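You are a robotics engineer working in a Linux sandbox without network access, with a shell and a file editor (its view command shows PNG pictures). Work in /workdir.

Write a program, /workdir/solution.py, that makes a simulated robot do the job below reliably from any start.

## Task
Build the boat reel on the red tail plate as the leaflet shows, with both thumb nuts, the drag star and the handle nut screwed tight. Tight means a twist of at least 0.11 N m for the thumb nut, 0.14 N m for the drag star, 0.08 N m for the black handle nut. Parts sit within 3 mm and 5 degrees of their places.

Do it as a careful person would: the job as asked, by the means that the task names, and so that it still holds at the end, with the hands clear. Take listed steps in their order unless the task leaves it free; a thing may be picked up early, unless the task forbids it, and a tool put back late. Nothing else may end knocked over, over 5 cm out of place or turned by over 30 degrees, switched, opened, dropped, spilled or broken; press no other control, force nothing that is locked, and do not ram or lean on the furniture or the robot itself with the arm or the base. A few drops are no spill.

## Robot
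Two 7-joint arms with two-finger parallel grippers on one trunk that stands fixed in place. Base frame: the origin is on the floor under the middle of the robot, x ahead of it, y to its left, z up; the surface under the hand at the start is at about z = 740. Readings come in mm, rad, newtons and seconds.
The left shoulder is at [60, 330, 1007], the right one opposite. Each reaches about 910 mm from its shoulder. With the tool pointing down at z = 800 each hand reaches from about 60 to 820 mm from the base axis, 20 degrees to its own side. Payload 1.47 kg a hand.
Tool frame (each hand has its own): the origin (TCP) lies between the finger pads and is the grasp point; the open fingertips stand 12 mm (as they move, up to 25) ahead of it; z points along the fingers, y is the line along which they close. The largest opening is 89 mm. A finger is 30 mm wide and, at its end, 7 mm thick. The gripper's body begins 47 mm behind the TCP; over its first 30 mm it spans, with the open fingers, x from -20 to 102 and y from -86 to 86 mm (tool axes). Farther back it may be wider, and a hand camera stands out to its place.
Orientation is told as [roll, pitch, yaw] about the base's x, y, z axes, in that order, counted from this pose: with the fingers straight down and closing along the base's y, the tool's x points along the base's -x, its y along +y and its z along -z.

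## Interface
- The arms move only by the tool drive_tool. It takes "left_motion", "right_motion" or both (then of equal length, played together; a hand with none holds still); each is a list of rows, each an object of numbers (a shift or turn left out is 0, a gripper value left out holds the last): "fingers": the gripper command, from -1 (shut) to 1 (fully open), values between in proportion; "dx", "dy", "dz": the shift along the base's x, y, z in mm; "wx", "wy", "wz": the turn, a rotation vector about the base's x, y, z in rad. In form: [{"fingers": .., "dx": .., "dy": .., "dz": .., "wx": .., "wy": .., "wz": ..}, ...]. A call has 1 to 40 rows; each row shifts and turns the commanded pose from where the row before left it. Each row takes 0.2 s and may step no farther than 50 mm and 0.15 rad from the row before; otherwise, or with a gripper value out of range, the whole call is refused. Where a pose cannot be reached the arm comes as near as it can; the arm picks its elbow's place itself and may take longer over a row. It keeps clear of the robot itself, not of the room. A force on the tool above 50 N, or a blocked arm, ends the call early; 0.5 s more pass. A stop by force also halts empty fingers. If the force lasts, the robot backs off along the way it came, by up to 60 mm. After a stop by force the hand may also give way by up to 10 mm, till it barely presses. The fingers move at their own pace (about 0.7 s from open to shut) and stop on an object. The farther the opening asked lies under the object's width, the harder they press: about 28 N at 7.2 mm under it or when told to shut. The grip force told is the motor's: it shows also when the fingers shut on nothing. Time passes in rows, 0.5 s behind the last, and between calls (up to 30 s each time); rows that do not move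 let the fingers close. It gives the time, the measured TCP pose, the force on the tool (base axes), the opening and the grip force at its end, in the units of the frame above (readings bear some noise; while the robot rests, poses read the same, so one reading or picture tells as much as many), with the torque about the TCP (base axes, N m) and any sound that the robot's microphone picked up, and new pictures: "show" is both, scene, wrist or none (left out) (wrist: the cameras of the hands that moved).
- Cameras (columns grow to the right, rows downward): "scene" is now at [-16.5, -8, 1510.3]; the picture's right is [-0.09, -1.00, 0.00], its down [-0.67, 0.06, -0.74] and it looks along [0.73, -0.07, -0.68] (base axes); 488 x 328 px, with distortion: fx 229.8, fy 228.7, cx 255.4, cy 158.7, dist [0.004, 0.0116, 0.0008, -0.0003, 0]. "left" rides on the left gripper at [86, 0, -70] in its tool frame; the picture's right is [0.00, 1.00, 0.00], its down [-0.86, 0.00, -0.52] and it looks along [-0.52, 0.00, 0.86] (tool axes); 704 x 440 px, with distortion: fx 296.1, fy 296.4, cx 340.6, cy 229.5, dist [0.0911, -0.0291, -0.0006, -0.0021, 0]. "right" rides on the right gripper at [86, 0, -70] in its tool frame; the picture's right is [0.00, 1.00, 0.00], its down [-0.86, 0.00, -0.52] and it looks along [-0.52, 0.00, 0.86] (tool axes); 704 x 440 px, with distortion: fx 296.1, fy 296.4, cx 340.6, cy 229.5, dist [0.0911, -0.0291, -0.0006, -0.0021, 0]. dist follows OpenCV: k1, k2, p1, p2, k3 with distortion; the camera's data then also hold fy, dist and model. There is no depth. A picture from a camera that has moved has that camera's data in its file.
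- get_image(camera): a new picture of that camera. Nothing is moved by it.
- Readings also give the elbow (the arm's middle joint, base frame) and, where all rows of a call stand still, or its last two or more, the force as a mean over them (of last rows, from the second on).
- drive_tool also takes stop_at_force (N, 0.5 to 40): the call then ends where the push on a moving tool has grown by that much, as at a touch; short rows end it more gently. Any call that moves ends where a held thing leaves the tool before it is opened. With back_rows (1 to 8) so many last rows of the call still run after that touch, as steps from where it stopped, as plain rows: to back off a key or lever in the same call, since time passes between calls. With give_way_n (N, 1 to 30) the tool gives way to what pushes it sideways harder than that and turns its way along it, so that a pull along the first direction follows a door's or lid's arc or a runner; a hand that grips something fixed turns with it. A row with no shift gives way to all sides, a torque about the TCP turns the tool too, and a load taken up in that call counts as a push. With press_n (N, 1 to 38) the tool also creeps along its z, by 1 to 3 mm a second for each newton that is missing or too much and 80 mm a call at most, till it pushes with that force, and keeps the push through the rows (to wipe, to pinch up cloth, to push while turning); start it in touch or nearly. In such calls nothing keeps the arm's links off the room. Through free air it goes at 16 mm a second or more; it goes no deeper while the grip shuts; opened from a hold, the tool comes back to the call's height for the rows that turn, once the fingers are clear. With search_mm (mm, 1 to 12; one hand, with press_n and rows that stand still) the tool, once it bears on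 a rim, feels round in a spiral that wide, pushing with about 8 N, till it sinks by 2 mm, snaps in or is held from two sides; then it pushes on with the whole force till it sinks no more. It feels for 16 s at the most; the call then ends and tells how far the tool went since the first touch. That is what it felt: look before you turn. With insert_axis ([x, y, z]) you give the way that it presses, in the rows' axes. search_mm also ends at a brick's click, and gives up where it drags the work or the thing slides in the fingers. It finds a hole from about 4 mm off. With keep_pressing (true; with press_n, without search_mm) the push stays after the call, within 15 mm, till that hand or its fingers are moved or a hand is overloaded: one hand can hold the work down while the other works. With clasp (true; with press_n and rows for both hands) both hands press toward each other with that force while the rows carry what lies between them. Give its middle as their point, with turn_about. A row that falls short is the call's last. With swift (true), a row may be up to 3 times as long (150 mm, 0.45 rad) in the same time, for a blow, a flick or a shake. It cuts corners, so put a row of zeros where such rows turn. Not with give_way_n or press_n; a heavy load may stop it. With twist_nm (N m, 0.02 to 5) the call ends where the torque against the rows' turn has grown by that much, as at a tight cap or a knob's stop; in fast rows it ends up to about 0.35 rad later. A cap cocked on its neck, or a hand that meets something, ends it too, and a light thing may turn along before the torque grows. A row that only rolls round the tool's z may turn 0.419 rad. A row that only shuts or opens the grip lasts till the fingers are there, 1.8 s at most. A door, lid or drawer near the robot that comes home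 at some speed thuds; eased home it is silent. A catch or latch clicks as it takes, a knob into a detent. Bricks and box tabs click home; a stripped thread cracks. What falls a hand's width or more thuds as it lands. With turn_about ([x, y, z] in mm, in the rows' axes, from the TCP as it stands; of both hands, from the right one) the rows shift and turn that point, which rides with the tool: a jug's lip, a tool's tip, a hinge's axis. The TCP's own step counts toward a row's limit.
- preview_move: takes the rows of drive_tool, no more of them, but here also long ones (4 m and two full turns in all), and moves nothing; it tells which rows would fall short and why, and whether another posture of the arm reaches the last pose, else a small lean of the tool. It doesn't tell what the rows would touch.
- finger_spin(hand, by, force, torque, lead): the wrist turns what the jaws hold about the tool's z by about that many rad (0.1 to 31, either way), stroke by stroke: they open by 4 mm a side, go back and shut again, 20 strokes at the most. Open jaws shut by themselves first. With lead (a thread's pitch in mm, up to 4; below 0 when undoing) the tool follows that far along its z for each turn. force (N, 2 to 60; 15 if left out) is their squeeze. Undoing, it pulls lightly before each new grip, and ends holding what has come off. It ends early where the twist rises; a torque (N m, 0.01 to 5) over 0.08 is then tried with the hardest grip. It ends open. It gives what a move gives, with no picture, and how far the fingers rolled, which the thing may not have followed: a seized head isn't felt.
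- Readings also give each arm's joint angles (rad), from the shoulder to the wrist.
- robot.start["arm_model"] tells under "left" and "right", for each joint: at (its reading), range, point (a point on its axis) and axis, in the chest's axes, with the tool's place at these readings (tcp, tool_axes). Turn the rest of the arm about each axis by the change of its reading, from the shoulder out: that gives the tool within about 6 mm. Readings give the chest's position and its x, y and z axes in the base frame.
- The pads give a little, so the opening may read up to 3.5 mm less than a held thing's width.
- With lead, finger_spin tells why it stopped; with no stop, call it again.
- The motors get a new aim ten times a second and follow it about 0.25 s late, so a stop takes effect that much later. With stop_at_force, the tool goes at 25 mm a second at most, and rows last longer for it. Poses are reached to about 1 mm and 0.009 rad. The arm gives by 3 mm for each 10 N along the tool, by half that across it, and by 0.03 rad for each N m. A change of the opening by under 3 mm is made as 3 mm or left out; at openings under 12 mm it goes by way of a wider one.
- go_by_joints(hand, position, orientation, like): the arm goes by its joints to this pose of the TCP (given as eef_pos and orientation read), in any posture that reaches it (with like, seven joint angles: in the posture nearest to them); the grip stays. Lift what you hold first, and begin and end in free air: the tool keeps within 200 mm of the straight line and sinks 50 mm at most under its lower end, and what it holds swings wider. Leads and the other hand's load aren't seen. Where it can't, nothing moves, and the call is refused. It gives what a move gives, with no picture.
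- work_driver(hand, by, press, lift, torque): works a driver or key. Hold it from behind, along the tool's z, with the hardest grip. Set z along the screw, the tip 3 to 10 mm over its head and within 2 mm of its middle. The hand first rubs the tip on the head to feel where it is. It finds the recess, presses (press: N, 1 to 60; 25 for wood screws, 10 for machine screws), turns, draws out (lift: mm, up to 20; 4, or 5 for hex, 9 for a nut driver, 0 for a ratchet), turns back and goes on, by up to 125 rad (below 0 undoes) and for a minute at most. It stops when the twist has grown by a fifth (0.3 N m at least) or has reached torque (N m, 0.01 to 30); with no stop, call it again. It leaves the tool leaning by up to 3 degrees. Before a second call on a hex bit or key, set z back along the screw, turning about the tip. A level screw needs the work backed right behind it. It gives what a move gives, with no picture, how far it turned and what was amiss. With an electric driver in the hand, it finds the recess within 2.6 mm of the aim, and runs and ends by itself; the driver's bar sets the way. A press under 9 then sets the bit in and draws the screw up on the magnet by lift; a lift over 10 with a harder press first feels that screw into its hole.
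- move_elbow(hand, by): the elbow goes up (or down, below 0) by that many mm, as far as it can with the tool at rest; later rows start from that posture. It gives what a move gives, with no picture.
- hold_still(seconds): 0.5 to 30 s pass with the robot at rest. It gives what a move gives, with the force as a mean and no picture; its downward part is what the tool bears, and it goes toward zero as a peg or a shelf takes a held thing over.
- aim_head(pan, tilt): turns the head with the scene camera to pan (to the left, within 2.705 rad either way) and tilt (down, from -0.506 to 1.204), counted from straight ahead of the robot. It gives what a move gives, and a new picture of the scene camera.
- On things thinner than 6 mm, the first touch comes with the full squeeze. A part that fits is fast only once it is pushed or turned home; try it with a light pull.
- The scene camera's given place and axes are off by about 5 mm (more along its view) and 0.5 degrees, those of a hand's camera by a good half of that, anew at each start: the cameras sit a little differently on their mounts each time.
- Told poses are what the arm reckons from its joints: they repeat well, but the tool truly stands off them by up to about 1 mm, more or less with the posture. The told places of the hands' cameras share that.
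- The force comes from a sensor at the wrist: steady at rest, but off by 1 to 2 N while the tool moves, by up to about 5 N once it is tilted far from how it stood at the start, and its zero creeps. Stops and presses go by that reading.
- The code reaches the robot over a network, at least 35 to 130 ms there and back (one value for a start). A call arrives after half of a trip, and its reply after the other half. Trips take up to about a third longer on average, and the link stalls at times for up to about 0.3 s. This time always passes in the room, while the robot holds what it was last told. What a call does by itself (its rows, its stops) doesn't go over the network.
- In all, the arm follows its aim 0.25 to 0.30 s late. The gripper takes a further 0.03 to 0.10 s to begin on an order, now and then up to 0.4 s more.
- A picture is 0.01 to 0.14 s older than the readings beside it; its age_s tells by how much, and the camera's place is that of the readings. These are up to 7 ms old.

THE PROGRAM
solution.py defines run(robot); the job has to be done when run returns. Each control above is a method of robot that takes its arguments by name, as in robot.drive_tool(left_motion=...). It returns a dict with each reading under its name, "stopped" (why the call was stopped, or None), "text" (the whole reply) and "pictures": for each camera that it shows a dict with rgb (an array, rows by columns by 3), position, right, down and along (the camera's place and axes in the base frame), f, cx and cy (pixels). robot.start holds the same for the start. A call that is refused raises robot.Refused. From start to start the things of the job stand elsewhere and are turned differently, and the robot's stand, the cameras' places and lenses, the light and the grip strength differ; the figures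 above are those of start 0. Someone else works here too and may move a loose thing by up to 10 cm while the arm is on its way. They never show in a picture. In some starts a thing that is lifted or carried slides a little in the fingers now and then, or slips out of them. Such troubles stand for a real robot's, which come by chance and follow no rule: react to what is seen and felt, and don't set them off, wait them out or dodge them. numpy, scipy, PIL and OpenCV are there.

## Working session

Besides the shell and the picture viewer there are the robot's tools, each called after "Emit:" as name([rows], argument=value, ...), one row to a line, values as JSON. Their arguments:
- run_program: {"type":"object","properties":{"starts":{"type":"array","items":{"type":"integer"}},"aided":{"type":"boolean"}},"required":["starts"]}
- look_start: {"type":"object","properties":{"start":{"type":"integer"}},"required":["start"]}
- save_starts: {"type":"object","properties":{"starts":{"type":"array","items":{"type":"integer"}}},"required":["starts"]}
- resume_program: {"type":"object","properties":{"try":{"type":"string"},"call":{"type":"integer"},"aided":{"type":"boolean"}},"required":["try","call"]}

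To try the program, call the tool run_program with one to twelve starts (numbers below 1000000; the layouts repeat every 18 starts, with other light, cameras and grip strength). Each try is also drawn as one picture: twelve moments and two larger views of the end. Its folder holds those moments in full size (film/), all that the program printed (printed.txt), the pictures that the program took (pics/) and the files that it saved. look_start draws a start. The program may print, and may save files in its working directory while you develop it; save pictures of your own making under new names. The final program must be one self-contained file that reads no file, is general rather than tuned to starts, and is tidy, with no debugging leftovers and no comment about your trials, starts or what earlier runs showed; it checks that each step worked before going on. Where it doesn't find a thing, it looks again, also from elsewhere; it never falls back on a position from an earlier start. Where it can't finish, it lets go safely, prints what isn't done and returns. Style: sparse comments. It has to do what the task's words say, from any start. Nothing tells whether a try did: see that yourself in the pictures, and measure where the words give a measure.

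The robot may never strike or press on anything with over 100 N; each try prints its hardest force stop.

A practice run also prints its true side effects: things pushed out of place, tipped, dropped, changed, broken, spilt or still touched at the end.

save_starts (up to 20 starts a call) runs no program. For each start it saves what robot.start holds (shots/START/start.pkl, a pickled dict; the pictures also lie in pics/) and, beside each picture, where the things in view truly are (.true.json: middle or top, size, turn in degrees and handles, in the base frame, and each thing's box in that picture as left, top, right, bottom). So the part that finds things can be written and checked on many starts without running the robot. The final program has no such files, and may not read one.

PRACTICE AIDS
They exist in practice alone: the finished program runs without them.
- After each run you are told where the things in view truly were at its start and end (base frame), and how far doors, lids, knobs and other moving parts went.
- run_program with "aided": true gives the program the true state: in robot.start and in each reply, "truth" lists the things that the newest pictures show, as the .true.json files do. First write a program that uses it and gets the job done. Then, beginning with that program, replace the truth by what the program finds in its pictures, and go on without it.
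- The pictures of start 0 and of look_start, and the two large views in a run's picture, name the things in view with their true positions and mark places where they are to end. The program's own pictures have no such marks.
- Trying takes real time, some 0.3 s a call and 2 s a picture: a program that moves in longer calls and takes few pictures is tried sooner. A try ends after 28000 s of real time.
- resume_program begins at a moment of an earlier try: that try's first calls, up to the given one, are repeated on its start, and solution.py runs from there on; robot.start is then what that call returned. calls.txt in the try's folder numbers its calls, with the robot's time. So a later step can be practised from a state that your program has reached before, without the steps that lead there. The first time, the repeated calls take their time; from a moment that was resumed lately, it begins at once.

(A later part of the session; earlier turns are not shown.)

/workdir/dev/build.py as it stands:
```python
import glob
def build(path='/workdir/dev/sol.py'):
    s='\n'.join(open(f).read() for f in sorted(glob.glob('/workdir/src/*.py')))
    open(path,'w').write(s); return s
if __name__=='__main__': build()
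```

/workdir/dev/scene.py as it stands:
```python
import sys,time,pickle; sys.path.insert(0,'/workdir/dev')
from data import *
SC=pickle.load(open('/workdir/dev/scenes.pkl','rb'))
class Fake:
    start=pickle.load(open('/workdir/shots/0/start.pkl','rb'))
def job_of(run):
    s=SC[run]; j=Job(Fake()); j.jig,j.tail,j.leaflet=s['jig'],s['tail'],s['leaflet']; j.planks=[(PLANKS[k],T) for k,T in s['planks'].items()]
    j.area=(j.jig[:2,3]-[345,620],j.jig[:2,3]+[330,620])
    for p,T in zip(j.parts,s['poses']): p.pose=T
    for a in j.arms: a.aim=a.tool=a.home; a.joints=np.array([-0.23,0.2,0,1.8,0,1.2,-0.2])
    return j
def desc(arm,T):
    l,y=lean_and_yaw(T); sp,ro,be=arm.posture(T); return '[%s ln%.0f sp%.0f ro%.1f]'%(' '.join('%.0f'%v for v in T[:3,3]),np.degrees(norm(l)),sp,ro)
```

```bash
cd /workdir; cat src/f_plans.py; cat /tmp/dry.py; cat /tmp/pk.py
```

```text
# ---------------------------------------------------------------- planning

BACK = 55.0     # how far a hand stands back along its fingers before a grasp and after a release
SPARE = 9.0     # how much wider than a part the fingers open


class Room:
    """What a hand must keep clear of: the table, the slabs on it and the points of all other things."""

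    def __init__(self, slabs, things):
        self.heights = np.zeros((1600, 1300), np.uint8)
        for shape, T in slabs:
            outline = apply(T, shape.prisms[0].corners)[:, :2] + [0, 800]
            cv2.fillConvexPoly(self.heights, cv2.convexHull(np.rint(outline).astype(np.int32)), int(BOARD))
        cloud = np.concatenate([apply(T, shape.edges[:, 0]) for shape, T in slabs]
                               + [apply(T, shape.cloud) for shape, T in things])
        self.cloud = cloud[np.argsort(cloud[:, 2])]

    def near(self, point, radius):
        room = copy.copy(self)
        room.cloud = self.cloud[norm(self.cloud[:, :2] - point[:2], axis=1) < radius]
        return room

    def above_ground(self, points):
        u, v = np.clip(points[..., 0], 0, 1299).astype(int), np.clip(points[..., 1] + 800, 0, 1599).astype(int)
        return (points[..., 2] - TABLE - self.heights[v, u]).min(-1)

    def gap(self, arm, T, hand):
        corners = apply(T, hand.corners)
        gap = self.above_ground(corners)
        points = self.cloud[np.searchsorted(self.cloud[:, 2], corners[:, 2].min() - 15):]
        if T[2, 2] > -0.9:
            wrist = arm.wrist(T)[0]
            gap = min(gap, wrist[2] - TABLE - 85, norm(points - wrist, axis=1).min(initial=99) - 70)
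        return min(gap, hand.gap(T[:3, :3].T @ (points - T[:3, 3]).T)) if gap > 0 else gap

    def gap_to(self, shape, T):
        """The gap to the box round a carried shape."""
        corners = apply(T, shape.corners)
        points = apply(inv(T), self.cloud[np.searchsorted(self.cloud[:, 2], corners[:, 2].min() - 15):])
        outside = np.maximum(abs(points - shape.centre) - np.ptp(shape.corners, axis=0) / 2, 0)
        return min(self.above_ground(corners), norm(outside, axis=1).min(initial=99))


def route(arm, goal, room, opening):
    """A clear path that rises, crosses and sinks to the goal; None if there is none."""
    hand, yaw = Hand(min(opening, arm.opening), max(opening, arm.opening)), arm.winding(goal)
    step, swing = (40, 0.2) if arm.held else (55, 0.3)

    def clear(poses, margin, load):
        span, _, bend = arm.posture(np.array(poses))
        return (span < 646).all() and (bend > 0.25).all() and all(
            room.gap(arm, T, hand) > margin and (not load or room.gap_to(load.shape, T @ arm.grip) > margin)
            for T in poses[::-1])

    def lowest(T):
        load = [apply(T @ arm.grip, arm.held.shape.corners)] if arm.held else []
        return np.concatenate([apply(T, hand.corners), *load])[:, 2].min()

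    rises = (0, 15, 35, 60, 100, 150)
    for margin, low in ((12, norm((goal - arm.aim)[:2, 3]) > 20), (5, False)):
        for first, last, detour in sorted(itertools.product(rises, rises, (0, 70, 150)), key=sum):
            A, B = shift(z=first) @ arm.aim, shift(z=last) @ goal
            middle = shift(x=-detour) @ line(A, B, 2, 0.02, yaw)[len(line(A, B, 2, 0.02, yaw)) // 2]
            half = yaw / 2 + wrap(lean_and_yaw(middle)[1] - lean_and_yaw(A)[1] - yaw / 2)
            legs = [(A, middle, half), (middle, B, yaw - half)] if detour else [(A, B, yaw)]
            if low and min(lowest(A), lowest(B)) < TABLE + 62:
                continue
            if (clear([A, B], margin, arm.held) and clear(line(B, goal, 15), 0.3, None)
                    and clear([T for P, Q, a in legs for T in line(P, Q, 15, 0.1, a)], margin, arm.held)):
                path = [T for P, Q, a in legs for T in line(P, Q, step, swing, a)]
                return ((line(arm.aim, A, step) + [A] if first else []) + path
                        + ([B] + line(B, goal, step) if last else []))
    return None


def viewpoint(arms, point, distance, room, things, eyes, rng):
    """An arm and a pose from which its camera sees the point well, and not from where these eyes did."""
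    count = 3000
    axes = attitudes(count, 0.75, rng) @ DOWN[:3, :3]
    pitch, aside = rng.uniform(0.1, 0.7, count), rng.normal(size=count) * 0.2
    sight = unit(np.c_[-np.sin(pitch), aside, np.cos(pitch)])
    away = rng.uniform(distance, distance + 110, count)
    tools = np.tile(np.eye(4), (count, 1, 1))
    tools[:, :3, :3] = axes
    tools[:, :3, 3] = point - np.einsum("nij,nj->ni", axes, EYE + sight * away[:, None])
    sight = np.einsum("nij,nj->ni", axes, sight)
    cost = (away - distance) / 50 + 2 * abs(aside) + 2 * abs(np.arccos(-sight[:, 2]) - 0.6) + 3 * (1 + axes[:, 2, 2])
    cost += sum(4 * ramp(norm(sight - unit(point - eye), axis=1), 0.9, 0) for eye in eyes)
    options = [(c, arm, i) for arm, extra in arms for i, c in enumerate(
        cost + extra + arm.strain(tools) + 0.15 * abs(arm.posture(tools)[1] - arm.side * arm.joints[6])) if c < np.inf]
    best, hand = (np.inf, None, None), Hand(89, 89)
    for cost, arm, i in sorted(options, key=lambda option: option[0])[:600]:
        if cost < best[0] and room.gap(arm, tools[i], hand) > 14:
            eye = apply(tools[i], EYE)
            rays = point + 8 * DIRECTIONS[::12] - eye
            for shape, T in things:
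                cost += 4 * (shape.cast(T, eye, rays)[0] < (0.95 if PINE in shape.colours else 9)).mean()
            best = min(best, (cost, arm, tools[i]), key=lambda option: option[0])
    return best[1:]


def holds(part, pitches, slack=12):
    """The tool's poses about a part's grip line, with that line within slack of the pads' middle, and their costs."""
    low, high = part.grip[2:]
    heights = np.arange(low - 12, high + 12, 1 if high - low < 15 else 2.5)
    pitch, aside, height = (a.ravel() for a in np.meshgrid(pitches, np.arange(-21, 22, 3), heights))
    z = np.linspace(low, high, 30) - height[:, None]
    sine, cosine = np.sin(pitch)[:, None], np.cos(pitch)[:, None]
    across, deep = -aside[:, None] * cosine - z * sine, -aside[:, None] * sine + z * cosine
    covered = (abs(across) <= slack) & (deep > 0.3) & (deep < 36)
    length, wanted = covered.mean(1) * (high - low), min(high - low, 14)
    middle = (across * covered).sum(1) / np.maximum(covered.sum(1), 1)
    shallow = ramp((deep * covered).max(1), 5, 1)
    cost = 5 * ramp(length, wanted, 0) ** 2 - 0.02 * length + (middle / 10) ** 2 + shallow
    good = length > 0.38 * wanted
    tools = np.tile(np.eye(4), (good.sum(), 1, 1))
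    tools[:, :3, :3] = Rotation.from_rotvec(pitch[good, None] * [0, 1, 0]).as_matrix()
    tools[:, 0, 3], tools[:, 2, 3] = aside[good], height[good]
    return tools @ DOWN @ shift(z=-tip_of(part.width)), cost[good], pitch[good]


def tightness(gap):
    return 3 * ramp(gap, 3.5, 0) ** 2 if gap > 0.6 else np.inf


def way_cost(arm, T, room, hand, back=True):
    """The cost of the hand's gaps in this pose and on the way back along its fingers."""
    cost = tightness(room.gap(arm, T, hand))
    for distance in (BACK / 2, BACK) * back:
        if cost < np.inf:
            cost = max(cost, tightness(room.gap(arm, T @ shift(z=-distance), hand)))
    return cost


class Plan:
    """The grasp is the tool's pose in the part's frame; the goal is the part's pose at its release."""

    def __init__(self, cost, arm, start, grasp, goal, parks):
        self.cost, self.arm, self.start, self.grasp, self.goal, self.parks = cost, arm, start, grasp, goal, parks


def yaws(count):
    return np.array([turn(z=2 * pi * k / count) for k in range(count)])


def to_seat(part, seat, room, arm, start, grasp, limit):
    """The cheapest way to seat a part that is held so: cost and goal."""
    hand, rise = Hand(part.width, part.width + SPARE), shift(z=part.rise)
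    goals = seat[None] if part.spins == 1 else seat @ yaws(24)
    strokes = [turn(z=-a) for a in ((0, 0.8, 1.6) if part.thread else (0,))]
    tools = goals @ grasp
    strain = np.max([arm.strain(P) for P in (rise @ tools, tools @ shift(z=-BACK * (not part.thread)),
                                             *[goals @ S @ grasp for S in strokes])], axis=0)
    drops = [d for d in (0, 3, 7, 12, 20, 28, 35) if d == 0 or not part.thread and d < rise[2, 3] - 20]
    best = limit, None
    for i, drop in sorted(itertools.product(range(len(goals)), drops), key=lambda o: strain[o[0]] + o[1] / 4):
        cost, goal = strain[i] + drop / 4, shift(z=drop) @ goals[i]
        if cost >= best[0] - 0.1:
            break
        for S in strokes:
            if cost < best[0]:
                cost += way_cost(arm, goal @ S @ grasp, room, hand, not part.thread) / len(strokes)
        if cost < best[0]:
            best = cost, goal
    return best


def to_table(part, spot, room, arm, start, grasp, limit=np.inf):
    """The cheapest way to set a part down that is held so, upright if it can be: cost and goal."""
    hand, shape = Hand(part.width, part.width + SPARE), part.shape
    pivot = apply(grasp, (0, 1, 0)) - grasp[:3, 3]
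    rests = [(a / 20, a) for a in (0, 10, 20, 30) if a <= part.settles]
    if tilt_of(start) > 2.2:
        rests += [(5, 90), (6, 102), (7.5, 112)]
    elif tilt_of(start) > 1:
        rests += [(12, 90), (14, 78)]
    best = limit, None
    for (extra, angle), sign in itertools.product(rests, (1, -1)):
        T = turn(*sign * np.radians(angle) * pivot)
        if (T @ grasp)[2, 2] > -0.45 or angle == 0 and sign < 0:
            continue
        T = shift(*-apply(T, shape.centre)[:2], -apply(T, shape.corners)[:, 2].min()) @ T
        drop = max(0, 1.5 - apply(T @ grasp, hand.corners)[:, 2].min())
        goals = shift(*spot[:2], TABLE + drop) @ yaws(16) @ T
        costs = extra + (drop / 3) ** 2 + arm.strain(goals @ grasp) + arm.strain(shift(z=60) @ goals @ grasp)
        for i in np.argsort(costs)[:5] if drop < 7 else ():
            if costs[i] < best[0] and way_cost(arm, goals[i] @ grasp, room, hand) < np.inf:
                best = costs[i], goals[i]
    return best


def plan_move(part, arms, room, destination, pitches, shunned, limit):
    """The cheapest grasp that suits both where the part lies and one of the destination's goals."""
    hand, options, known = Hand(part.width, part.width + SPARE + 3), [], {}
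    local, hold_costs, pitch = holds(part, pitches)
    starts = [part.pose, part.pose @ part.flip] if part.flips and tilt_of(part.pose) > 1 else [part.pose]
    closings = np.arange(24) * pi / 12 if part.closing is None else part.closing
    if not part.spins:
        starts = [T @ turn(z=np.arctan2(T[2, 1], T[2, 0])) for T in starts]
    for (arm, extra), start, closing in itertools.product(arms, starts, closings):
        frame = part.grip_frame(closing)
        chosen = np.flatnonzero((start @ frame)[2, :3] @ local[:, :3, 2].T < -0.45)
        tools = start @ frame @ local[chosen]
        lean = np.arccos(-tools[:, 2, 2].clip(-1, 1))
        ground = room.above_ground(hand.corners[::2] @ tools[:, :3, :3].transpose(0, 2, 1) + tools[:, None, :3, 3])
        cost = hold_costs[chosen] + extra + 1.5 * lean + np.maximum(arm.strain(tools), arm.strain(tools @ shift(z=-BACK)))
        cost += np.where(np.isfinite(arm.strain(shift(z=35) @ tools)) & (ground > 0.6), 0, np.inf)
        cost += sum(2 * ramp(norm(tools[:, :3, 1] - T[:3, 1], axis=1), 0.6, 0) for T in shunned)
        options += [(c + 0.5 * min(abs(pitch[i]), 1), arm, start, frame, i, closing)
                    for c, i in zip(cost, chosen) if c < limit]
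    around, best = room.near(part.pose[:3, 3], 300), None
    options.sort(key=lambda option: option[0])
    for cost, arm, start, frame, i, closing in options[:1500] + options[1500::1 + len(options) // 5000]:
        key = arm, i, id(start), closing * bool(part.spins)
        if cost >= limit:
            break
        if cost + known.get(key, (0,))[0] >= limit:
            continue
        grasp, left = frame @ local[i], limit - cost
        own = apply(inv(grasp), part.shape.cloud)
        cost += tightness(hand.gap(own[(abs(own[:, 1]) > part.width / 2 + 1.2) | (own[:, 2] < -30)].T))
        if cost < limit:
            cost += way_cost(arm, start @ grasp, around, hand)
        if cost < limit:
            if key not in known:
                more, goal = destination(arm, start, grasp, left)
                known[key] = (np.inf, None) if goal is None else (more, goal @ grasp)
            if cost + known[key][0] < limit:
                limit = cost + known[key][0] - 0.15
                best = Plan(limit, arm, start, grasp, known[key][1] @ inv(grasp), False)
    return best


def plan_strokes(part, seat, arms, room):
    """How to turn a nut on its rod: the arm, the grasp, and the nut's yaws that a stroke runs from and to."""
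    hand, turns = Hand(part.width, part.width + SPARE), yaws(48)
    local, costs, pitch = holds(part, np.radians(np.arange(-24, 25, 4)), 4)
    lowest = (hand.corners @ local[:, 2, :3].T + local[:, 2, 3]).min(0)
    costs, best = costs + 4 * abs(pitch) + np.where(lowest > part.thread.clear - 0.1, 0, np.inf), (np.inf,)
    for i, (arm, extra) in itertools.product(np.argsort(costs), arms):
        if costs[i] + extra + 2.2 >= best[0]:
            continue
        tools = seat @ turns @ local[i]
        fine = np.isfinite(arm.strain(tools) + arm.strain(shift(z=9) @ tools))
        gaps = np.zeros(48)
        for k in np.flatnonzero(fine) if fine.sum() > 7 else ():
            gaps[k] = room.gap(arm, tools[k], hand)
        for first in np.flatnonzero((gaps > 1.8) & (np.roll(gaps, 1) <= 1.8)):
            run = np.roll(gaps, -first)
            count = min(np.argmin(run > 1.8), 31)
            cost = costs[i] + extra + 45 / count + tightness(np.median(run[:count]))
            if count > 7 and cost < best[0]:
                best = cost, arm, local[i], (first + count - 1) * pi / 24, first * pi / 24
    return best[1:]
# dry run of screw() on a kinematic fake robot
import sys; sys.path.insert(0,'/workdir/dev')
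from scene import *
import sol
class Kin:
    start=Fake.start; Refused=ValueError
    def __init__(s): s.T={}; s.w={'left':89,'right':89}; s.turned=0; s.seat=0; s.k=0; s.slip=1; s.t=0; s.n=0
    def reply(s,stopped=None,show='none'):
        r=dict(s.start); r['stopped']=stopped; r['pictures']={h:s.start['pictures'][h] for h in s.moved} if show=='wrist' else {}
        for h,T in s.T.items():
            a=next(a for a in s.job.arms if a.name==h)
            r[h+'_eef_pos']=T[:3,3]; r[h+'_orientation']=Rotation.from_matrix((T@DOWN)[:3,:3]).as_euler('xyz'); r[h+'_gripper_width']=s.w[h]; r[h+'_joint angles']=[0,0,0,0,0,1,a.side*a.posture(T)[1]]; r[h+'_wrist_torque']=[0,0,min(s.slip,max(0.02,(s.turned-s.seat)*s.k))*(s.w[h]<=s.width)]
        return r
    def drive_tool(s,show,**k):
        s.moved=[h for h in s.T if h+'_motion' in k]; s.n+=1; s.t+=0.6
        for h in s.moved:
            assert 1<=len(k[h+'_motion'])<=40
            for row in k[h+'_motion']:
                d=np.array([row[c] for c in('dx','dy','dz')]); w=np.array([row[c] for c in('wx','wy','wz')]); m=3 if k.get('swift') else 1; s.t+=0.2
                assert norm(d)<=50*m and norm(w)<=0.15*m,(d,w,k.keys())
                if 'fingers' in row: s.w[h]=max(44.4*(row['fingers']+1),s.width); s.t+=0.5
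                T=s.T[h]; s.T[h]=pose(T[:3,3]+d,(turn(*w)@T)[:3,:3])
                if s.k and s.w[h]<=s.width and s.job.arms[h=='right'].held is None:
                    s.turned-=w[2]
                    if 'twist_nm' in k and (s.turned-s.seat)*s.k>k['twist_nm']: s.turned+=w[2]; return s.reply('twist',show)
        return s.reply(None,show)
    def go_by_joints(s,hand,**k): s.T[hand]=next(a for a in s.job.arms if a.name==hand).home; return s.reply()
for run in ('007_start1','007_start9'):
    j=job_of(run); K=j.robot=Kin(); K.job=j; K.T={a.name:a.home for a in j.arms}
    j.refit_reel=lambda *a:None; j.refit_grip=lambda *a:None; j.find=lambda p:None; j.height_on_rod=lambda p,h:(setattr(p,'pose',j.tail@p.seat),0)[1]
    sol.refine=lambda s,T,*a,**k:T; sol.edge_fit=lambda *a:(1,99)
    if '9' in run: j.parts[3].pose=shift(719,38,740); j.parts[-1].pose=shift(578,-330,740)
    sd=j.set_down
    def set_down(arm,goal):
        p=arm.held; sd(arm,goal); p.pose=level(p.shape,goal,TABLE) if tilt_of(goal)<0.6 else goal
    j.set_down=set_down
    ps=sol.plan_strokes
    def pl(*a,ps=ps):
        r=ps(*a); print('   strokes',r[0].name,(a[1]@r[1])[:3,3].round(1),np.degrees(r[2]-r[3]).round()); return r
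    if '1' in run[-1]: sol.plan_strokes=pl
    b=j.bites; j.bites=lambda a,w,o:b(a,w,True)
    for p in j.parts:
        K.width=p.width; t=K.t; c=time.time(); n=K.n
        if p.thread: K.turned=1.6; K.seat=2*pi*(6.95 if 'handle' in p.name else 5.92); K.k,K.slip={'t':(0.32,0.15),'d':(0.55,9),'h':(9,0.2)}[p.name[0]]
        j.fit(p); print(p.name,'robot %.0f s, %d calls, cpu %.0f'%(K.t-t,K.n-n,time.time()-c), '%.3f'%((K.turned-K.seat)*K.k) if p.thread else '')
    Y=[0.6,0.2,0]
    def cy(c): y=Y.pop(0); c.pose=j.tail@c.seat@turn(z=y); K.turned=K.seat; print('crank',y); return y
    j.crank_yaw=cy; j.square_crank(); print(Y)
    j.finish()
import sys; sys.path.insert(0,'/workdir/dev')
from scene import *
import sol
rng=np.random.default_rng(int(sys.argv[1]))
def lying(p,tilt,xy,yaw):
    T=turn(z=yaw)@turn(y=np.radians(tilt))@turn(z=rng.uniform(0,6.3)*(not p.spins))
    return shift(*(np.array(xy)-apply(T,p.shape.centre)[:2]),740-apply(T,p.shape.cloud)[:,2].min())@T
def show(P,p):
    return 'None' if not P else '%s%s c%.0f ln%.0f>%.0f t%.0f'%(P.arm.name[0],'P' if P.parks else 'D',P.cost,np.degrees(norm(lean_and_yaw(P.start@P.grasp)[0])),np.degrees(norm(lean_and_yaw(P.goal@P.grasp)[0])),np.degrees(tilt_of(P.goal)))
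for k,tilt in eval(sys.argv[2]):
  for rep in range(int(sys.argv[3])):
    j=job_of(['007_start14','007_start9','007_start1','007_start8'][rep%4]); p=j.parts[k]
    for q in j.parts[:k]: q.pose=j.tail@q.seat; j.built.append(q)
    room=j.room(p)
    while True:
        xy=rng.uniform([430,-480],[780,480])
        if norm(room.cloud[:,:2]-xy,axis=1).min()>25+p.shape.radius and room.above_ground(np.array([[*xy,740.]]))>-1: break
    p.pose=lying(p,tilt,xy,rng.uniform(0,6.3)); o=[]; t=time.time(); parked=0
    for n in range(8):
        P=j.plan(p,[],parked); o.append(show(P,p))
        if not P or not P.parks: break
        parked+=1; c=apply(P.goal,p.shape.centre); a=np.degrees(tilt_of(P.goal))
        if a<50: p.pose=level(p.shape,P.goal,TABLE)
        else: p.pose=lying(p,104.5 if k==8 else 90,c[:2],np.arctan2(P.goal[1,2],P.goal[0,2])+rng.normal()*0.1)
    print(p.name,tilt,xy.round(),'%.0fs'%(time.time()-t),' | '.join(o),flush=True)
```

```bash
cd /workdir; python3 dev/build.py; (timeout 500 python3 /tmp/dry.py > /tmp/dry.out 2>&1 &) ; timeout 500 python3 /tmp/pk.py 5 "[(0,90),(2,90),(5,90),(10,90),(14,90),(14,180)]" 2 2>&1 | tail -20; sleep 20; cat /tmp/dry.out
```

```text
Traceback (most recent call last):
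  File "/tmp/pk.py", line 2, in <module>
    from scene import *
  File "/workdir/dev/scene.py", line 2, in <module>
    from data import *
  File "/workdir/dev/data.py", line 4, in <module>
    np.set_printoptions(precision=2,suppress=True,linewidth=200)
    ^^
NameError: name 'np' is not defined
```

```bash
cd /workdir; cat src/c_vision.py src/d_finding.py
```

```text
# ---------------------------------------------------------------- seeing

def tip_of(opening):
    """How far the fingertips stand ahead of the TCP."""
    return np.interp(opening, [0, 13, 21.4, 34.3, 43.9, 56.1, 66.7, 77.9, 88.8],
                     [24.3, 25, 25, 24.5, 23.6, 21.8, 19.4, 16.2, 12.3])


FINGER = Shape(block(-15, 15, 0, 7, -40, 0, BLACK), block(-11, 11, 7, 13.5, -42, -6, BLACK),
               block(-19, 19, 2, 24, -56, -36, BLACK), block(-19, 19, 10, 50, -80, -46, BLACK))


def fingers_at(tool, opening):
    return [(FINGER, tool @ turn(z=a) @ shift(0, opening / 2, tip_of(opening))) for a in (0, pi)]


class Camera:
    """A hand camera: straightens its pictures and keeps the correction to its told place."""

    def __init__(self, picture):
        self.size = picture["rgb"].shape[1::-1]
        self.told_focal = np.array([picture["f"], picture["fy"]])
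        self.middle = np.array([picture["cx"], picture["cy"]])
        K = np.array([[picture["f"], 0, picture["cx"]], [0, picture["fy"], picture["cy"]], [0, 0, 1]])
        self.maps = cv2.initUndistortRectifyMap(K, np.array(picture["dist"]), None, K, self.size, cv2.CV_32FC1)
        self.valid = cv2.erode(cv2.remap(np.ones(self.size[::-1], np.uint8), *self.maps, cv2.INTER_NEAREST),
                               np.ones((7, 7)), borderValue=0) > 0
        self.fix, self.white = np.zeros(7), np.zeros(3)

    def balance(self, views):
        """Sets the white point by the bare wood of the table's near side."""
        spots = np.mgrid[350:500:10, -500:500:10, TABLE:TABLE + 1].reshape(3, -1).T
        wood = [sample(v.rgb, v.project(spots[v.shows(spots)])[:, None])[:, 0] for v in views]
        tones = np.log(np.concatenate(wood) + 6.0)
        light = tones.mean(1, keepdims=True)
        self.white = np.median(tones - light, axis=0) + np.median(light) - [0.24, 0, -0.245]


class View:
    def __init__(self, camera, picture, tool, opening):
        self.camera, self.tool, self.fingers = camera, tool, fingers_at(tool, opening)
        straight = cv2.remap(picture["rgb"], *camera.maps, cv2.INTER_CUBIC, borderMode=cv2.BORDER_REPLICATE)
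        self.rgb = cv2.GaussianBlur(straight, None, 0.6)
        self.told = pose(picture["position"], np.array([picture["right"], picture["down"], picture["along"]]).T)
        self.place()

    def place(self):
        self.pose = self.told @ from_twist(self.camera.fix[:6])
        self.eye = self.pose[:3, 3]
        self.focal = self.camera.told_focal * (1 + self.camera.fix[6])

    def project(self, points):
        c = (points - self.eye) @ self.pose[:3, :3]
        return c[..., :2] / np.maximum(c[..., 2:], 1) * self.focal + self.camera.middle

    def rays(self, pixels):
        return np.c_[(pixels - self.camera.middle) / self.focal, np.ones(len(pixels))] @ self.pose[:3, :3].T

    def shows(self, points, blockers=()):
        u, v = np.clip(self.project(points), 0, np.array(self.camera.size) - 1).astype(int).T
        seen = self.camera.valid[v, u]
        for shape, T in [*self.fingers, *blockers]:
            rays = points[seen] - self.eye
            seen[seen] = shape.cast(T, self.eye, rays)[0] > 1 - 0.7 / norm(rays, axis=1)
        return seen

    @cached_property
    def colours(self):
        """How well each pixel matches each colour, from -100 to 100."""
        r, g, b = cv2.split(np.log(self.rgb + np.float32(6)) - self.camera.white.astype(np.float32))
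        red, blue, light = r - g, b - g, (r + g + b) / 3
        warmth, hue = (red - blue) / 2, (red + blue) / 2
        tint = np.hypot(warmth, 1.5 * hue)
        dip = cv2.morphologyEx(light, cv2.MORPH_BLACKHAT, np.ones((9, 9)))
        match = {STEEL: ramp(tint, 0.15, 0.08) * ramp(light, -0.7, -0.3),
                 BRASS: ramp(blue, -0.45, -0.62),
                 BLACK: ramp(tint + 0.05 * np.maximum(light, -0.7), 0.15, 0.1) * ramp(light, 0.25, -0.05),
                 RED: ramp(hue, 0.04, 0.1),
                 CREAM: ramp(warmth, 0.19, 0.13) * ramp(abs(hue), 0.09, 0.05) * ramp(light, -0.5, -0.1),
                 SLATE: ramp(warmth, 0.03, -0.03) * ramp(light, 0.6, 0.3),
                 PINE: ramp(hue, -0.015, -0.05) * ramp(blue, -0.62, -0.45),
                 HOLE: 0.5 + 0.5 * np.maximum(ramp(light, -1.2, -1.8), ramp(dip, 0.3, 0.8))}
        return np.dstack([(200 * match[c] - 100).astype(np.int8) for c in COLOURS])

    def cover(self, things, margin=2):
        """The pixels taken up by these things."""
        mask = np.zeros(self.rgb.shape[:2], np.uint8)
        for shape, T in things:
            for prism in shape.prisms:
                outline = np.clip(self.project(apply(T, prism.corners)), -20000, 20000)
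                cv2.fillConvexPoly(mask, cv2.convexHull(np.rint(outline).astype(np.int32)), 1)
        return cv2.dilate(mask, np.ones((2 * margin + 1,) * 2)) > 0


def sample(image, pixels):
    return cv2.remap(image, pixels.astype(np.float32), None, cv2.INTER_LINEAR, borderMode=cv2.BORDER_REPLICATE)


class Trace:
    """The visible edges of a shape in one view, with the picture's contrast along a short line across each."""

    def __init__(self, view, shape, T, blockers, reach):
        eye = apply(inv(T), view.eye)
        point, along, n1, n2 = shape.edges.transpose(1, 0, 2)
        sight = unit(eye - point)
        f1, f2 = (n1 * sight).sum(1), (n2 * sight).sum(1)
        outline = (f1 > 0) != (f2 > 0)
        chosen = np.flatnonzero(outline | (f1 > 0.1) & (f2 > 0.1) & ((n1 * n2).sum(1) < 0.5))
        chosen = chosen[:500]
        points = apply(T, point[chosen])
        pixels = view.project(points)
        step = view.project(points + 0.1 * along[chosen] @ T[:3, :3].T) - pixels
        normals = unit(step[:, ::-1] * [1, -1])
        self.count = len(chosen)
        seen = view.shows(points, [(shape, T), *blockers])
        if seen.any():
            depth = (points[seen] - view.eye) @ view.pose[:3, 2]
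            beside = [view.eye + view.rays(pixels[seen] + s * normals[seen]) * depth[:, None] for s in (-3, 3)]
            seen[seen] = view.shows(beside[0], blockers) & view.shows(beside[1], blockers)
        self.view, self.index = view, chosen[seen]
        self.points, self.pixels, self.normals = points[seen], pixels[seen], normals[seen]
        self.span = np.minimum(norm(step[seen], axis=1) * 20 / 3, 1)
        self.offsets = np.arange(-reach, reach + 0.1, 0.5)
        self.contrast = np.zeros((0, len(self.offsets)))
        if seen.any():
            lines = self.pixels[:, None] + np.arange(-reach - 0.5, reach + 0.6, 0.5)[:, None] * self.normals[:, None]
            side = self.normals[:, None, ::-1] * [1, -1]
            tones = np.log(sum(sample(view.rgb, lines + s * side) / 3 for s in (-1, 0, 1)) + 25)
            change = tones[:, 2:] - tones[:, :-2]
            grey = change.mean(2, keepdims=True)
            self.contrast = np.sqrt(grey[..., 0] ** 2 + 4 * ((change - grey) ** 2).sum(2))

    def slopes(self, frame):
        """How far each edge moves in the picture per twist of the shape in this frame."""
        view = self.view
        c = (self.points - view.eye) @ view.pose[:3, :3]
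        g = self.normals * view.focal / c[:, 2:]
        g = np.c_[g, -(g * c[:, :2]).sum(1) / c[:, 2]] @ view.pose[:3, :3].T @ frame[:3, :3]
        return np.c_[g, np.cross(apply(inv(frame), self.points), g)]

    def pull(self, moved, blur):
        """Where the nearby contrast draws each edge, and how much that is to be trusted."""
        power = self.contrast ** 2
        peak = np.zeros_like(power)
        peak[:, 1:-1] = power[:, 1:-1] * (power[:, 1:-1] >= np.maximum(power[:, 2:], power[:, :-2]))
        bend = np.zeros_like(power)
        bend[:, 1:-1] = (power[:, 2:] - power[:, :-2]) / (2 * power[:, 1:-1] - power[:, 2:] - power[:, :-2] + 1e-9) / 4
        at = self.offsets + np.clip(bend, -0.25, 0.25)
        weight = peak / (peak + 0.012) * np.exp(-0.5 * ((at - moved[:, None]) / blur) ** 2)
        total = weight.sum(1)
        return (weight * at).sum(1) / (total + 1e-9), total / (total + 0.3) * self.span


def refine(shape, T, views, spread, blockers=(), reaches=(6, 3, 3), frame=None, riders=()):
    """Moves a shape and its riders onto their edges; spread is the uncertainty along and about the frame's axes."""
    if frame is None:
        frame = shift(*apply(T, shape.centre))
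    local, prior = inv(frame) @ T, np.diag(1 / np.square(spread))
    for reach in reaches:
        group = [(s, frame @ local @ inv(T) @ P) for s, P in [(shape, T), *riders]]
        traces = [Trace(view, *thing, [*blockers, *group[:i], *group[i + 1:]], reach + 2)
                  for view in views for i, thing in enumerate(group)]
        traces = [trace for trace in traces if len(trace.index)]
        if not traces:
            break
        slopes = [t.slopes(frame) for t in traces]
        J = np.concatenate(slopes)
        so_far, step = twist_of(local @ inv(T) @ frame), np.zeros(6)
        for blur in np.linspace(reach / 2, max(reach / 4, 0.9), 5):
            target, weight = np.concatenate([t.pull(s @ step, blur) for t, s in zip(traces, slopes)], axis=1)
            weight *= 0.5
            step = np.linalg.solve(J.T @ (J * weight[:, None]) + prior, J.T @ (weight * target) - prior @ so_far)
        local = from_twist(step) @ local
    return frame @ local


def calibrate(views, things):
    """Finds each camera's true seat from views of the same things, given as (shape, pose, spread)."""
    cameras = list(dict.fromkeys(v.camera for v in views))
    spread = np.r_[np.tile([3, 3, 3, 0.008, 0.008, 0.008, 0.01], len(cameras)), np.ravel([t[2] for t in things])]
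    state = np.r_[np.ravel([c.fix for c in cameras]), np.zeros(6 * len(things))]
    first, prior = 7 * len(cameras), np.diag(spread ** -2.0)
    for reach in (14, 10, 7, 5, 3, 3, 0):
        poses = [T @ from_twist(x) for (_, T, _), x in zip(things, state[first:].reshape(-1, 6))]
        for camera, fix in zip(cameras, state[:first].reshape(-1, 7)):
            camera.fix = fix.copy()
        for view in views:
            view.place()
        if not reach:
            return poses
        placed = [(t[0], T) for t, T in zip(things, poses)]
        traces, slopes = [], []
        for view, (i, (shape, T)) in itertools.product(views, enumerate(placed)):
            trace = Trace(view, shape, T, placed[:i] + placed[i + 1:], reach + 2)
            J, k = np.zeros((len(trace.index), len(state))), 7 * cameras.index(view.camera)
            J[:, k:k + 6] = -trace.slopes(view.pose)
            J[:, k + 6] = ((trace.pixels - view.camera.middle) * trace.normals).sum(1)
            J[:, first + 6 * i:first + 6 * i + 6] = trace.slopes(T)
            traces.append(trace)
            slopes.append(J)
        J, step = np.concatenate(slopes), np.zeros(len(state))
        for blur in np.linspace(reach / 2, max(reach / 4, 1.2), 6):
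            target, weight = np.concatenate([t.pull(s @ step, blur) for t, s in zip(traces, slopes)], axis=1)
            weight *= 0.1
            step = np.linalg.solve(J.T @ (J * weight[:, None]) + prior, J.T @ (weight * target) - prior @ state)
        state += step

# ---------------------------------------------------------------- finding

class Sight:
    """Views of a place, less the pixels that lie off the working area or that known things account for."""

    def __init__(self, views, area, things=()):
        self.views, self.area, self.things, self.free = list(views), area, [], []
        for view in views:
            rays = view.rays(np.mgrid[:view.camera.size[1]:4, :view.camera.size[0]:4].reshape(2, -1)[::-1].T + 1.5)
            ground = view.eye + rays * ((TABLE - view.eye[2]) / np.minimum(rays[:, 2:], -1e-3))
            inside = ((ground[:, :2] > area[0]) & (ground[:, :2] < area[1])).all(1)
            inside = cv2.resize(inside.reshape(-1, view.camera.size[0] // 4).astype(np.uint8), view.camera.size) > 0
            self.free.append(view.camera.valid & inside & ~view.cover(view.fingers, 4))
        self.explain(*things)

    def explain(self, *things):
        self.things += things
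        self.free = [free & ~view.cover(things) for view, free in zip(self.views, self.free)]

    def of(self, point, radius, count=4):
        """The few views that show this place best, as (view, free pixels)."""
        ring = point + radius * DIRECTIONS
        ranked = []
        for view, free in zip(self.views, self.free):
            u, v = np.clip(view.project(ring), 0, np.array(view.camera.size) - 1).astype(int).T
            if free[v, u].mean() > 0.25:
                ranked.append((free[v, u].mean() / norm(view.eye - point), view, free))
        return [r[1:] for r in sorted(ranked, key=lambda r: -r[0])[:count]]

    def blobs(self, colour):
        """Unexplained patches of a colour, as (area in mm2, view, pixels), the largest first."""
        found = []
        for view, free in zip(self.views, self.free):
            mask = ((view.colours[..., colour] > 40) & free).astype(np.uint8)
            mask = cv2.morphologyEx(mask, cv2.MORPH_OPEN, np.ones((2, 2)))
            _, labels, stats, middles = cv2.connectedComponentsWithStats(mask)
            for k in np.flatnonzero(stats[1:, 4] > 30) + 1:
                depth = (TABLE + 20 - view.eye[2]) / view.rays(middles[k:k + 1])[0, 2]
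                pixels = np.argwhere(labels == k)[::1 + stats[k, 4] // 400, ::-1]
                found.append((stats[k, 4] * (depth / view.focal[0]) ** 2, view, pixels))
        return sorted(found, key=lambda blob: -blob[0])


def guesses(view, pixels, count, rng):
    """Places in space behind some of these pixels."""
    middle = pixels.mean(0)
    picked = middle + (pixels[rng.integers(len(pixels), size=count)] - middle) * rng.uniform(0, 1, (count, 1))
    rays = view.rays(picked + rng.normal(size=(count, 2)) * 2)
    return view.eye + rays * ((TABLE + rng.uniform(4, 45, (count, 1)) - view.eye[2]) / rays[:, 2:])


def attitudes(count, lean, rng):
    """Random attitudes that lean by no more than this angle."""
    angles = rng.uniform(-pi, pi, (count, 3))
    angles[:, 1] = np.arccos(rng.uniform(np.cos(lean), 1, count))
    return Rotation.from_euler("zyz", angles).as_matrix()


def colour_fit(shape, axes, places, shown):
    """For many poses: the area whose colour fits less that which doesn't, and the whole area that is judged."""
    patches, areas = shape.patches
    points = np.c_[patches[:, :3] - shape.centre, np.ones(len(patches))].astype(np.float32).T
    normals, colour = patches[:, 3:6].T, patches[:, 7].astype(np.int32)
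    rising = axes[:, 2].astype(np.float32) @ normals
    score, whole = np.zeros(len(axes)), np.zeros(len(axes))
    for view, free in shown:
        width, height = view.camera.size
        lens = np.array([[view.focal[0], 0, view.camera.middle[0] + 0.5],
                         [0, view.focal[1], view.camera.middle[1] + 0.5], [0, 0, 1]]) @ view.pose[:3, :3].T
        offsets = places - view.eye
        matrices = (lens @ np.concatenate([axes, offsets[..., None]], axis=2)).astype(np.float32)
        u, v, w = matrices.transpose(1, 0, 2) @ points
        w = np.maximum(w, 1)
        pixel = np.clip(v / w, 0, height - 1).astype(np.int32) * width + np.clip(u / w, 0, width - 1).astype(np.int32)
        toward = -unit(offsets).astype(np.float32)
        local = np.einsum("nij,ni->nj", axes, toward).astype(np.float32)
        facing = local @ normals
        weight = np.maximum(facing, 0) * areas[(local @ DIRECTIONS.T).argmax(1)] * free.take(pixel)
        # Steel shows its own colour only where it mirrors the room rather than the table.
        weight *= np.where(colour == STEEL, ramp(2 * facing * rising - toward[:, 2:], -0.2, 0.2), np.float32(1))
        score += (weight * view.colours.take(pixel * len(COLOURS) + colour)).sum(1) / 100
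        whole += weight @ (colour != HOLE)
    return score, whole


def hole_fit(shape, axes, places, views):
    """For many poses: how much darker than their rims those holes look that face a camera."""
    ring = np.array([[np.cos(a), np.sin(a), 0] for a in np.arange(8) * pi / 4])
    score = np.zeros(len(axes))
    for (middle, radius, side), view in itertools.product(shape.mouths, views):
        spots = np.r_[0.4 * radius * ring, (radius + 2) * ring] + middle - shape.centre
        spots = spots @ axes.transpose(0, 2, 1) + places[:, None]
        light = np.log(sample(view.rgb, view.project(spots)).mean(2) + 6)
        depth = np.sort(light[:, 8:], axis=1)[:, 1] - light[:, :8].mean(1)
        facing = side * (axes[:, :, 2] * unit(view.eye - places)).sum(1)
        score += ramp(facing, 0.15, 0.4) * (np.clip(depth, 0, 0.8) - 0.2) * view.shows(spots[:, 0])
    return score


def edge_fit(shape, T, views, blockers=()):
    """The share of a shape's visible edges that the pictures bear out, and how many were looked at."""
    hits, count = 0.0, 0.0
    for view in views:
        trace = Trace(view, shape, T, blockers, 3)
        hits += trace.pull(np.zeros(len(trace.index)), 0.9)[1].sum()
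        count += 0.77 * trace.span.sum()
    return hits / (count + 3), count


def search(shape, shown, places, lean, rng, chains=14):
    """The poses that fit the colours best, grown from guesses at the shape's middle; the best first."""
    corners = (shape.corners - shape.centre)[::1 + len(shape.corners) // 100]
    freedom, brood = (np.ones(3), 40) if lean else (UP, 24)

    def judge(axes, places):
        lowest = (axes[:, 2] @ corners.T).min(1)
        places[:, 2] = np.clip(places[:, 2], TABLE - 1 - lowest, TABLE + 21 - lowest)
        return colour_fit(shape, axes, places, shown)[0]

    axes, places = attitudes(len(places), lean, rng), places.copy()
    scores = judge(axes, places)
    best = np.argsort(-scores)[:chains]
    for stride in (0.3, 0.25, 0.2, 0.15, 0.11, 0.08, 0.06, 0.04, 0.03):
        jolt = rng.normal(size=(2, brood * len(best), 3)) * rng.uniform(0, stride, (2, brood * len(best), 1))
        jolt[:, ::brood] = 0
        axes = Rotation.from_rotvec(1.5 * jolt[0] * freedom).as_matrix() @ np.repeat(axes[best], brood, 0)
        places = np.repeat(places[best], brood, 0) + jolt[1] * (shape.radius + 10)
        scores = judge(axes, places)
        best = scores.reshape(-1, brood).argmax(1) + brood * np.arange(len(best))
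        best = best[np.argsort(-scores[best])[:max(chains // 2, len(best) - 1)]]
    return [pose(places[i], axes[i]) @ shift(*-shape.centre) for i in best if scores[i] > 0]


def level(shape, T, height=None):
    """The same pose stood upright, with its foot at this height."""
    T = about(apply(T, shape.centre), turn(*unit(np.cross(T[:3, 2], UP)) * tilt_of(T))) @ T
    return T if height is None else shift(z=height - T[2, 3]) @ T


def find_fixture(shape, colour, sight, rng, side=0):
    """The pose of a large thing that stands on the table, from the largest patches of its colour."""
    places = [guesses(view, pixels, 500, rng) for area, view, pixels in sight.blobs(colour) if area > 1500]
    places = [p for p in places if side * (p[:, 1].mean() - np.mean(sight.area, 0)[1]) >= 0][:3]
    if not places:
        return None
    places = np.concatenate(places) + rng.normal(size=(500 * len(places), 3)) * shape.radius / 5
    shown = sight.of(np.median(places, 0), shape.radius / 2, 8)
    for T in search(shape, shown, places, 0, rng)[:1]:
        T = refine(shape, level(shape, T, TABLE), [view for view, _ in shown], [20, 20, 0.1, 1e-4, 1e-4, 0.2],
                   sight.things, (14, 8, 4, 3))
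        return T if abs(yaw_of(T)) < pi / 2 else T @ turn(z=pi)


class Match:
    """A pose of a part, drawn onto the edges in the views, with how well it accounts for them."""

    def __init__(self, part, T, shown, blockers, reaches=(5, 3)):
        shape, views = part.shape, [view for view, _ in shown]
        lean, spin = 1e-4 if tilt_of(T) < 0.01 else 0.1, 0.1 if part.spins else 1e-4
        T = refine(shape, T, views, [2, 2, 2, lean, lean, max(lean, spin)], blockers, reaches)
        if part.flips and T[2, 2] < 0:
            T = T @ part.flip
        self.upright = tilt_of(T) < 0.095
        for height in (TABLE, TABLE + BOARD):
            if self.upright and abs(level(shape, T)[2, 3] - height) < 4:
                T = refine(shape, level(shape, T, height), views, [2, 2, 0.01, 1e-4, 1e-4, spin], blockers, (3, 3))
        self.part, self.pose, self.middle = part, T, apply(T, shape.centre)
        score, whole = colour_fit(shape, T[None, :3, :3], self.middle[None], shown)
        self.score, self.fill = score[0] / len(views), score[0] / (whole[0] + 5)
        self.holes = hole_fit(shape, T[None, :3, :3], self.middle[None], views)[0]
        self.edges, self.seen = edge_fit(shape, T, views, blockers)
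        self.merit = max(self.score, 1) ** 0.5 * self.edges * (1.2 if self.upright else 1)
        if part.blind:
            self.merit *= np.exp(np.clip(self.holes, -1, 1) / 2)
        self.sound = self.fill > 0.3 and self.edges > 0.45


def matches(part, shown, places, blockers, rng, each=1):
    """The best few upright, leaning and other poses of a part at these places."""
    found, shape, views = [], part.shape, [view for view, _ in shown]
    for lean, share in ((0, 0.3), (0.8, 0.4), (pi, 1)):
        kept = []
        for T in search(shape, shown, places[:int(share * len(places))], lean, rng):
            if len(kept) < each and not any(part.alike(T, other) for other in kept):
                kept.append(T)
        for T in kept:
            match = Match(part, T, shown, blockers)
            if part.spins == 1 and norm(shape.centre[:2]) < 1:
                turns = Rotation.from_rotvec(np.arange(0, 2 * pi, 0.025)[:, None] * UP).as_matrix()
                match = Match(part, by_holes(shape, match.pose[:3, :3] @ turns, match.middle, views, rng), shown, blockers)
            found.append(match)
    if part.blind and found:
        middle = max(found, key=lambda m: m.merit).middle
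        found.append(Match(part, by_holes(shape, attitudes(4000, pi, rng), middle, views, rng), shown, blockers, (2,)))
    return sorted(found, key=lambda m: -m.merit)


def by_holes(shape, axes, middle, views, rng):
    """Of these attitudes about a known middle, the one that puts the holes on dark spots."""
    places = middle + rng.normal(size=(len(axes), 3)) * 0.3
    best = hole_fit(shape, axes, places, views).argmax()
    return pose(places[best], axes[best]) @ shift(*-shape.centre)


def identify(parts, sight, rng):
    """Gives these parts their poses, accounting for the largest patches of colour first."""
    blobs = [(*blob, colour) for colour in (RED, BRASS, STEEL, BLACK) for blob in sight.blobs(colour)]
    tried = []
    for _, view, pixels, colour in sorted(blobs, key=lambda blob: -blob[0]):
        free = sight.free[sight.views.index(view)][pixels[:, 1], pixels[:, 0]]
        kinds = {p.name: p for p in parts if p.pose is None and colour in p.shape.colours}
        if free.mean() < 0.4 or free.sum() < 30 or not kinds:
            continue
        places = guesses(view, pixels[free], 2000, rng)
        middle = np.median(places, 0)
        shown = sight.of(middle, 20)
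        if sum(norm(middle - other) < 20 for other in tried) >= 3 or len(shown) < 2:
            continue
        tried.append(middle)
        found = [m for part in kinds.values() for m in matches(part, shown, places, sight.things, rng)]
        best = max((m for m in found if m.sound), key=lambda m: m.merit, default=None)
        if best:
            best.part.pose = best.pose
            sight.explain((best.part.shape, best.pose))
```

```bash
cd /workdir; head -8 dev/data.py dev/load.py dev/scene.py; cat /tmp/dry.out; wc dev/sol.py
```

```text
==> dev/data.py <==
import sys,pickle; sys.path.insert(0,'/workdir/dev')
import build; build.build()
from sol import *
np.set_printoptions(precision=2,suppress=True,linewidth=200)
from load import load,grid
from rec import stream
RUNS=['007_start%d'%s for s in (1,2,4,5,7,8,9,14,17)]+['006_start13']
def tool_of(r,h): return pose(r[h+'_eef_pos'],Rotation.from_euler('xyz',r[h+'_orientation']).as_matrix()@np.diag([-1.,1,-1]))

==> dev/load.py <==
import pickle,cv2,numpy as np
def load(run):
    L=pickle.load(open(f'/workdir/runs/{run}/log.pkl','rb'))
    for t,r in L:
        for p in r['pictures'].values(): p['rgb']=cv2.imdecode(p['rgb'],1)
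    return L
def grid(ims,n):
    ims=list(ims)+[ims[0]*0]*(-len(ims)%n)

==> dev/scene.py <==
import sys,time,pickle; sys.path.insert(0,'/workdir/dev')
from data import *
SC=pickle.load(open('/workdir/dev/scenes.pkl','rb'))
class Fake:
    start=pickle.load(open('/workdir/shots/0/start.pkl','rb'))
def job_of(run):
    s=SC[run]; j=Job(Fake()); j.jig,j.tail,j.leaflet=s['jig'],s['tail'],s['leaflet']; j.planks=[(PLANKS[k],T) for k,T in s['planks'].items()]
    j.area=(j.jig[:2,3]-[345,620],j.jig[:2,3]+[330,620])
 1765 11484 89986 dev/sol.py
```

```bash
cd /workdir; timeout 400 python3 /tmp/pk.py 5 "[(0,90),(2,90),(5,90),(10,90),(14,90),(14,180)]" 2 2>&1 | tail -20; cat /tmp/dry.out
```

```text
spool 90 [447. 479.] 11s lD c9 ln40>50 t0
spool 90 [582. 455.] 20s lD c9 ln30>60 t0
pillar 90 [510. 380.] 8s lD c14 ln30>60 t0
pillar 90 [482. 191.] 11s lD c13 ln30>60 t0
pinion 90 [435. 416.] 4s lP c8 ln12>48 t30 | rD c1 ln0>0 t0
pinion 90 [559. 433.] 5s lP c9 ln12>48 t30 | rD c1 ln0>0 t0
thumb nut 90 [467. 185.] 4s lP c7 ln36>24 t30 | rD c1 ln0>0 t0
thumb nut 90 [567. 286.] 3s lP c6 ln12>48 t30 | rD c4 ln10>10 t0
handle nut 90 [644. 423.] 2s lP c6 ln12>48 t30 | lD c1 ln0>0 t0
handle nut 90 [570.  51.] 4s rP c6 ln24>36 t30 | rD c1 ln0>0 t0
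handle nut 180 [430. -77.] 16s lP c12 ln54>24 t102 | rP c6 ln12>48 t30 | rD c1 ln0>0 t0
handle nut 180 [ 572. -409.] 10s rP c12 ln54>24 t102 | lP c6 ln12>48 t30 | rD c1 ln0>0 t0
spool robot 32 s, 12 calls, cpu 8 
foot robot 58 s, 23 calls, cpu 5 
pillar robot 36 s, 12 calls, cpu 3 
pillar robot 37 s, 13 calls, cpu 3 
bridge plate robot 27 s, 11 calls, cpu 1 
pinion robot 24 s, 11 calls, cpu 1 
main gear robot 31 s, 12 calls, cpu 1 
drag washer robot 29 s, 12 calls, cpu 2 
spacer robot 33 s, 13 calls, cpu 1 
side cover robot 32 s, 12 calls, cpu 1 
   strokes right [626.  -50.  861.1] 120.0
thumb nut robot 197 s, 111 calls, cpu 5 0.661
   strokes right [554.  -50.4 861.1] 120.0
thumb nut robot 195 s, 111 calls, cpu 5 0.658
   strokes right [590.1 -73.2 868.2] 225.0
drag star robot 143 s, 60 calls, cpu 1 0.234
crank robot 25 s, 11 calls, cpu 0 
   strokes left [590.1 -73.2 900.1] 225.0
handle nut robot 151 s, 64 calls, cpu 1 0.387
crank 0.6
crank 0.2
crank 0
[]
spool robot 32 s, 12 calls, cpu 10 
foot robot 33 s, 13 calls, cpu 1 
pillar robot 34 s, 12 calls, cpu 5 
pillar robot 33 s, 12 calls, cpu 2 
bridge plate robot 27 s, 11 calls, cpu 2 
pinion robot 26 s, 11 calls, cpu 2 
main gear robot 35 s, 13 calls, cpu 4 
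drag washer robot 29 s, 12 calls, cpu 2 
spacer robot 30 s, 12 calls, cpu 1 
side cover robot 32 s, 12 calls, cpu 2 
   strokes right [729.8 -48.8 862.9] 98.0
thumb nut robot 238 s, 136 calls, cpu 7 0.664
   strokes right [654.4 -48.8 861.2] 120.0
thumb nut robot 196 s, 111 calls, cpu 5 0.660
   strokes right [690.4 -71.8 868.3] 225.0
drag star robot 168 s, 70 calls, cpu 2 0.240
crank robot 25 s, 11 calls, cpu 0 
   strokes right [690.4 -71.8 900.2] 225.0
handle nut robot 149 s, 63 calls, cpu 1 0.378
crank 0.6
crank 0.2
crank 0
[]
```

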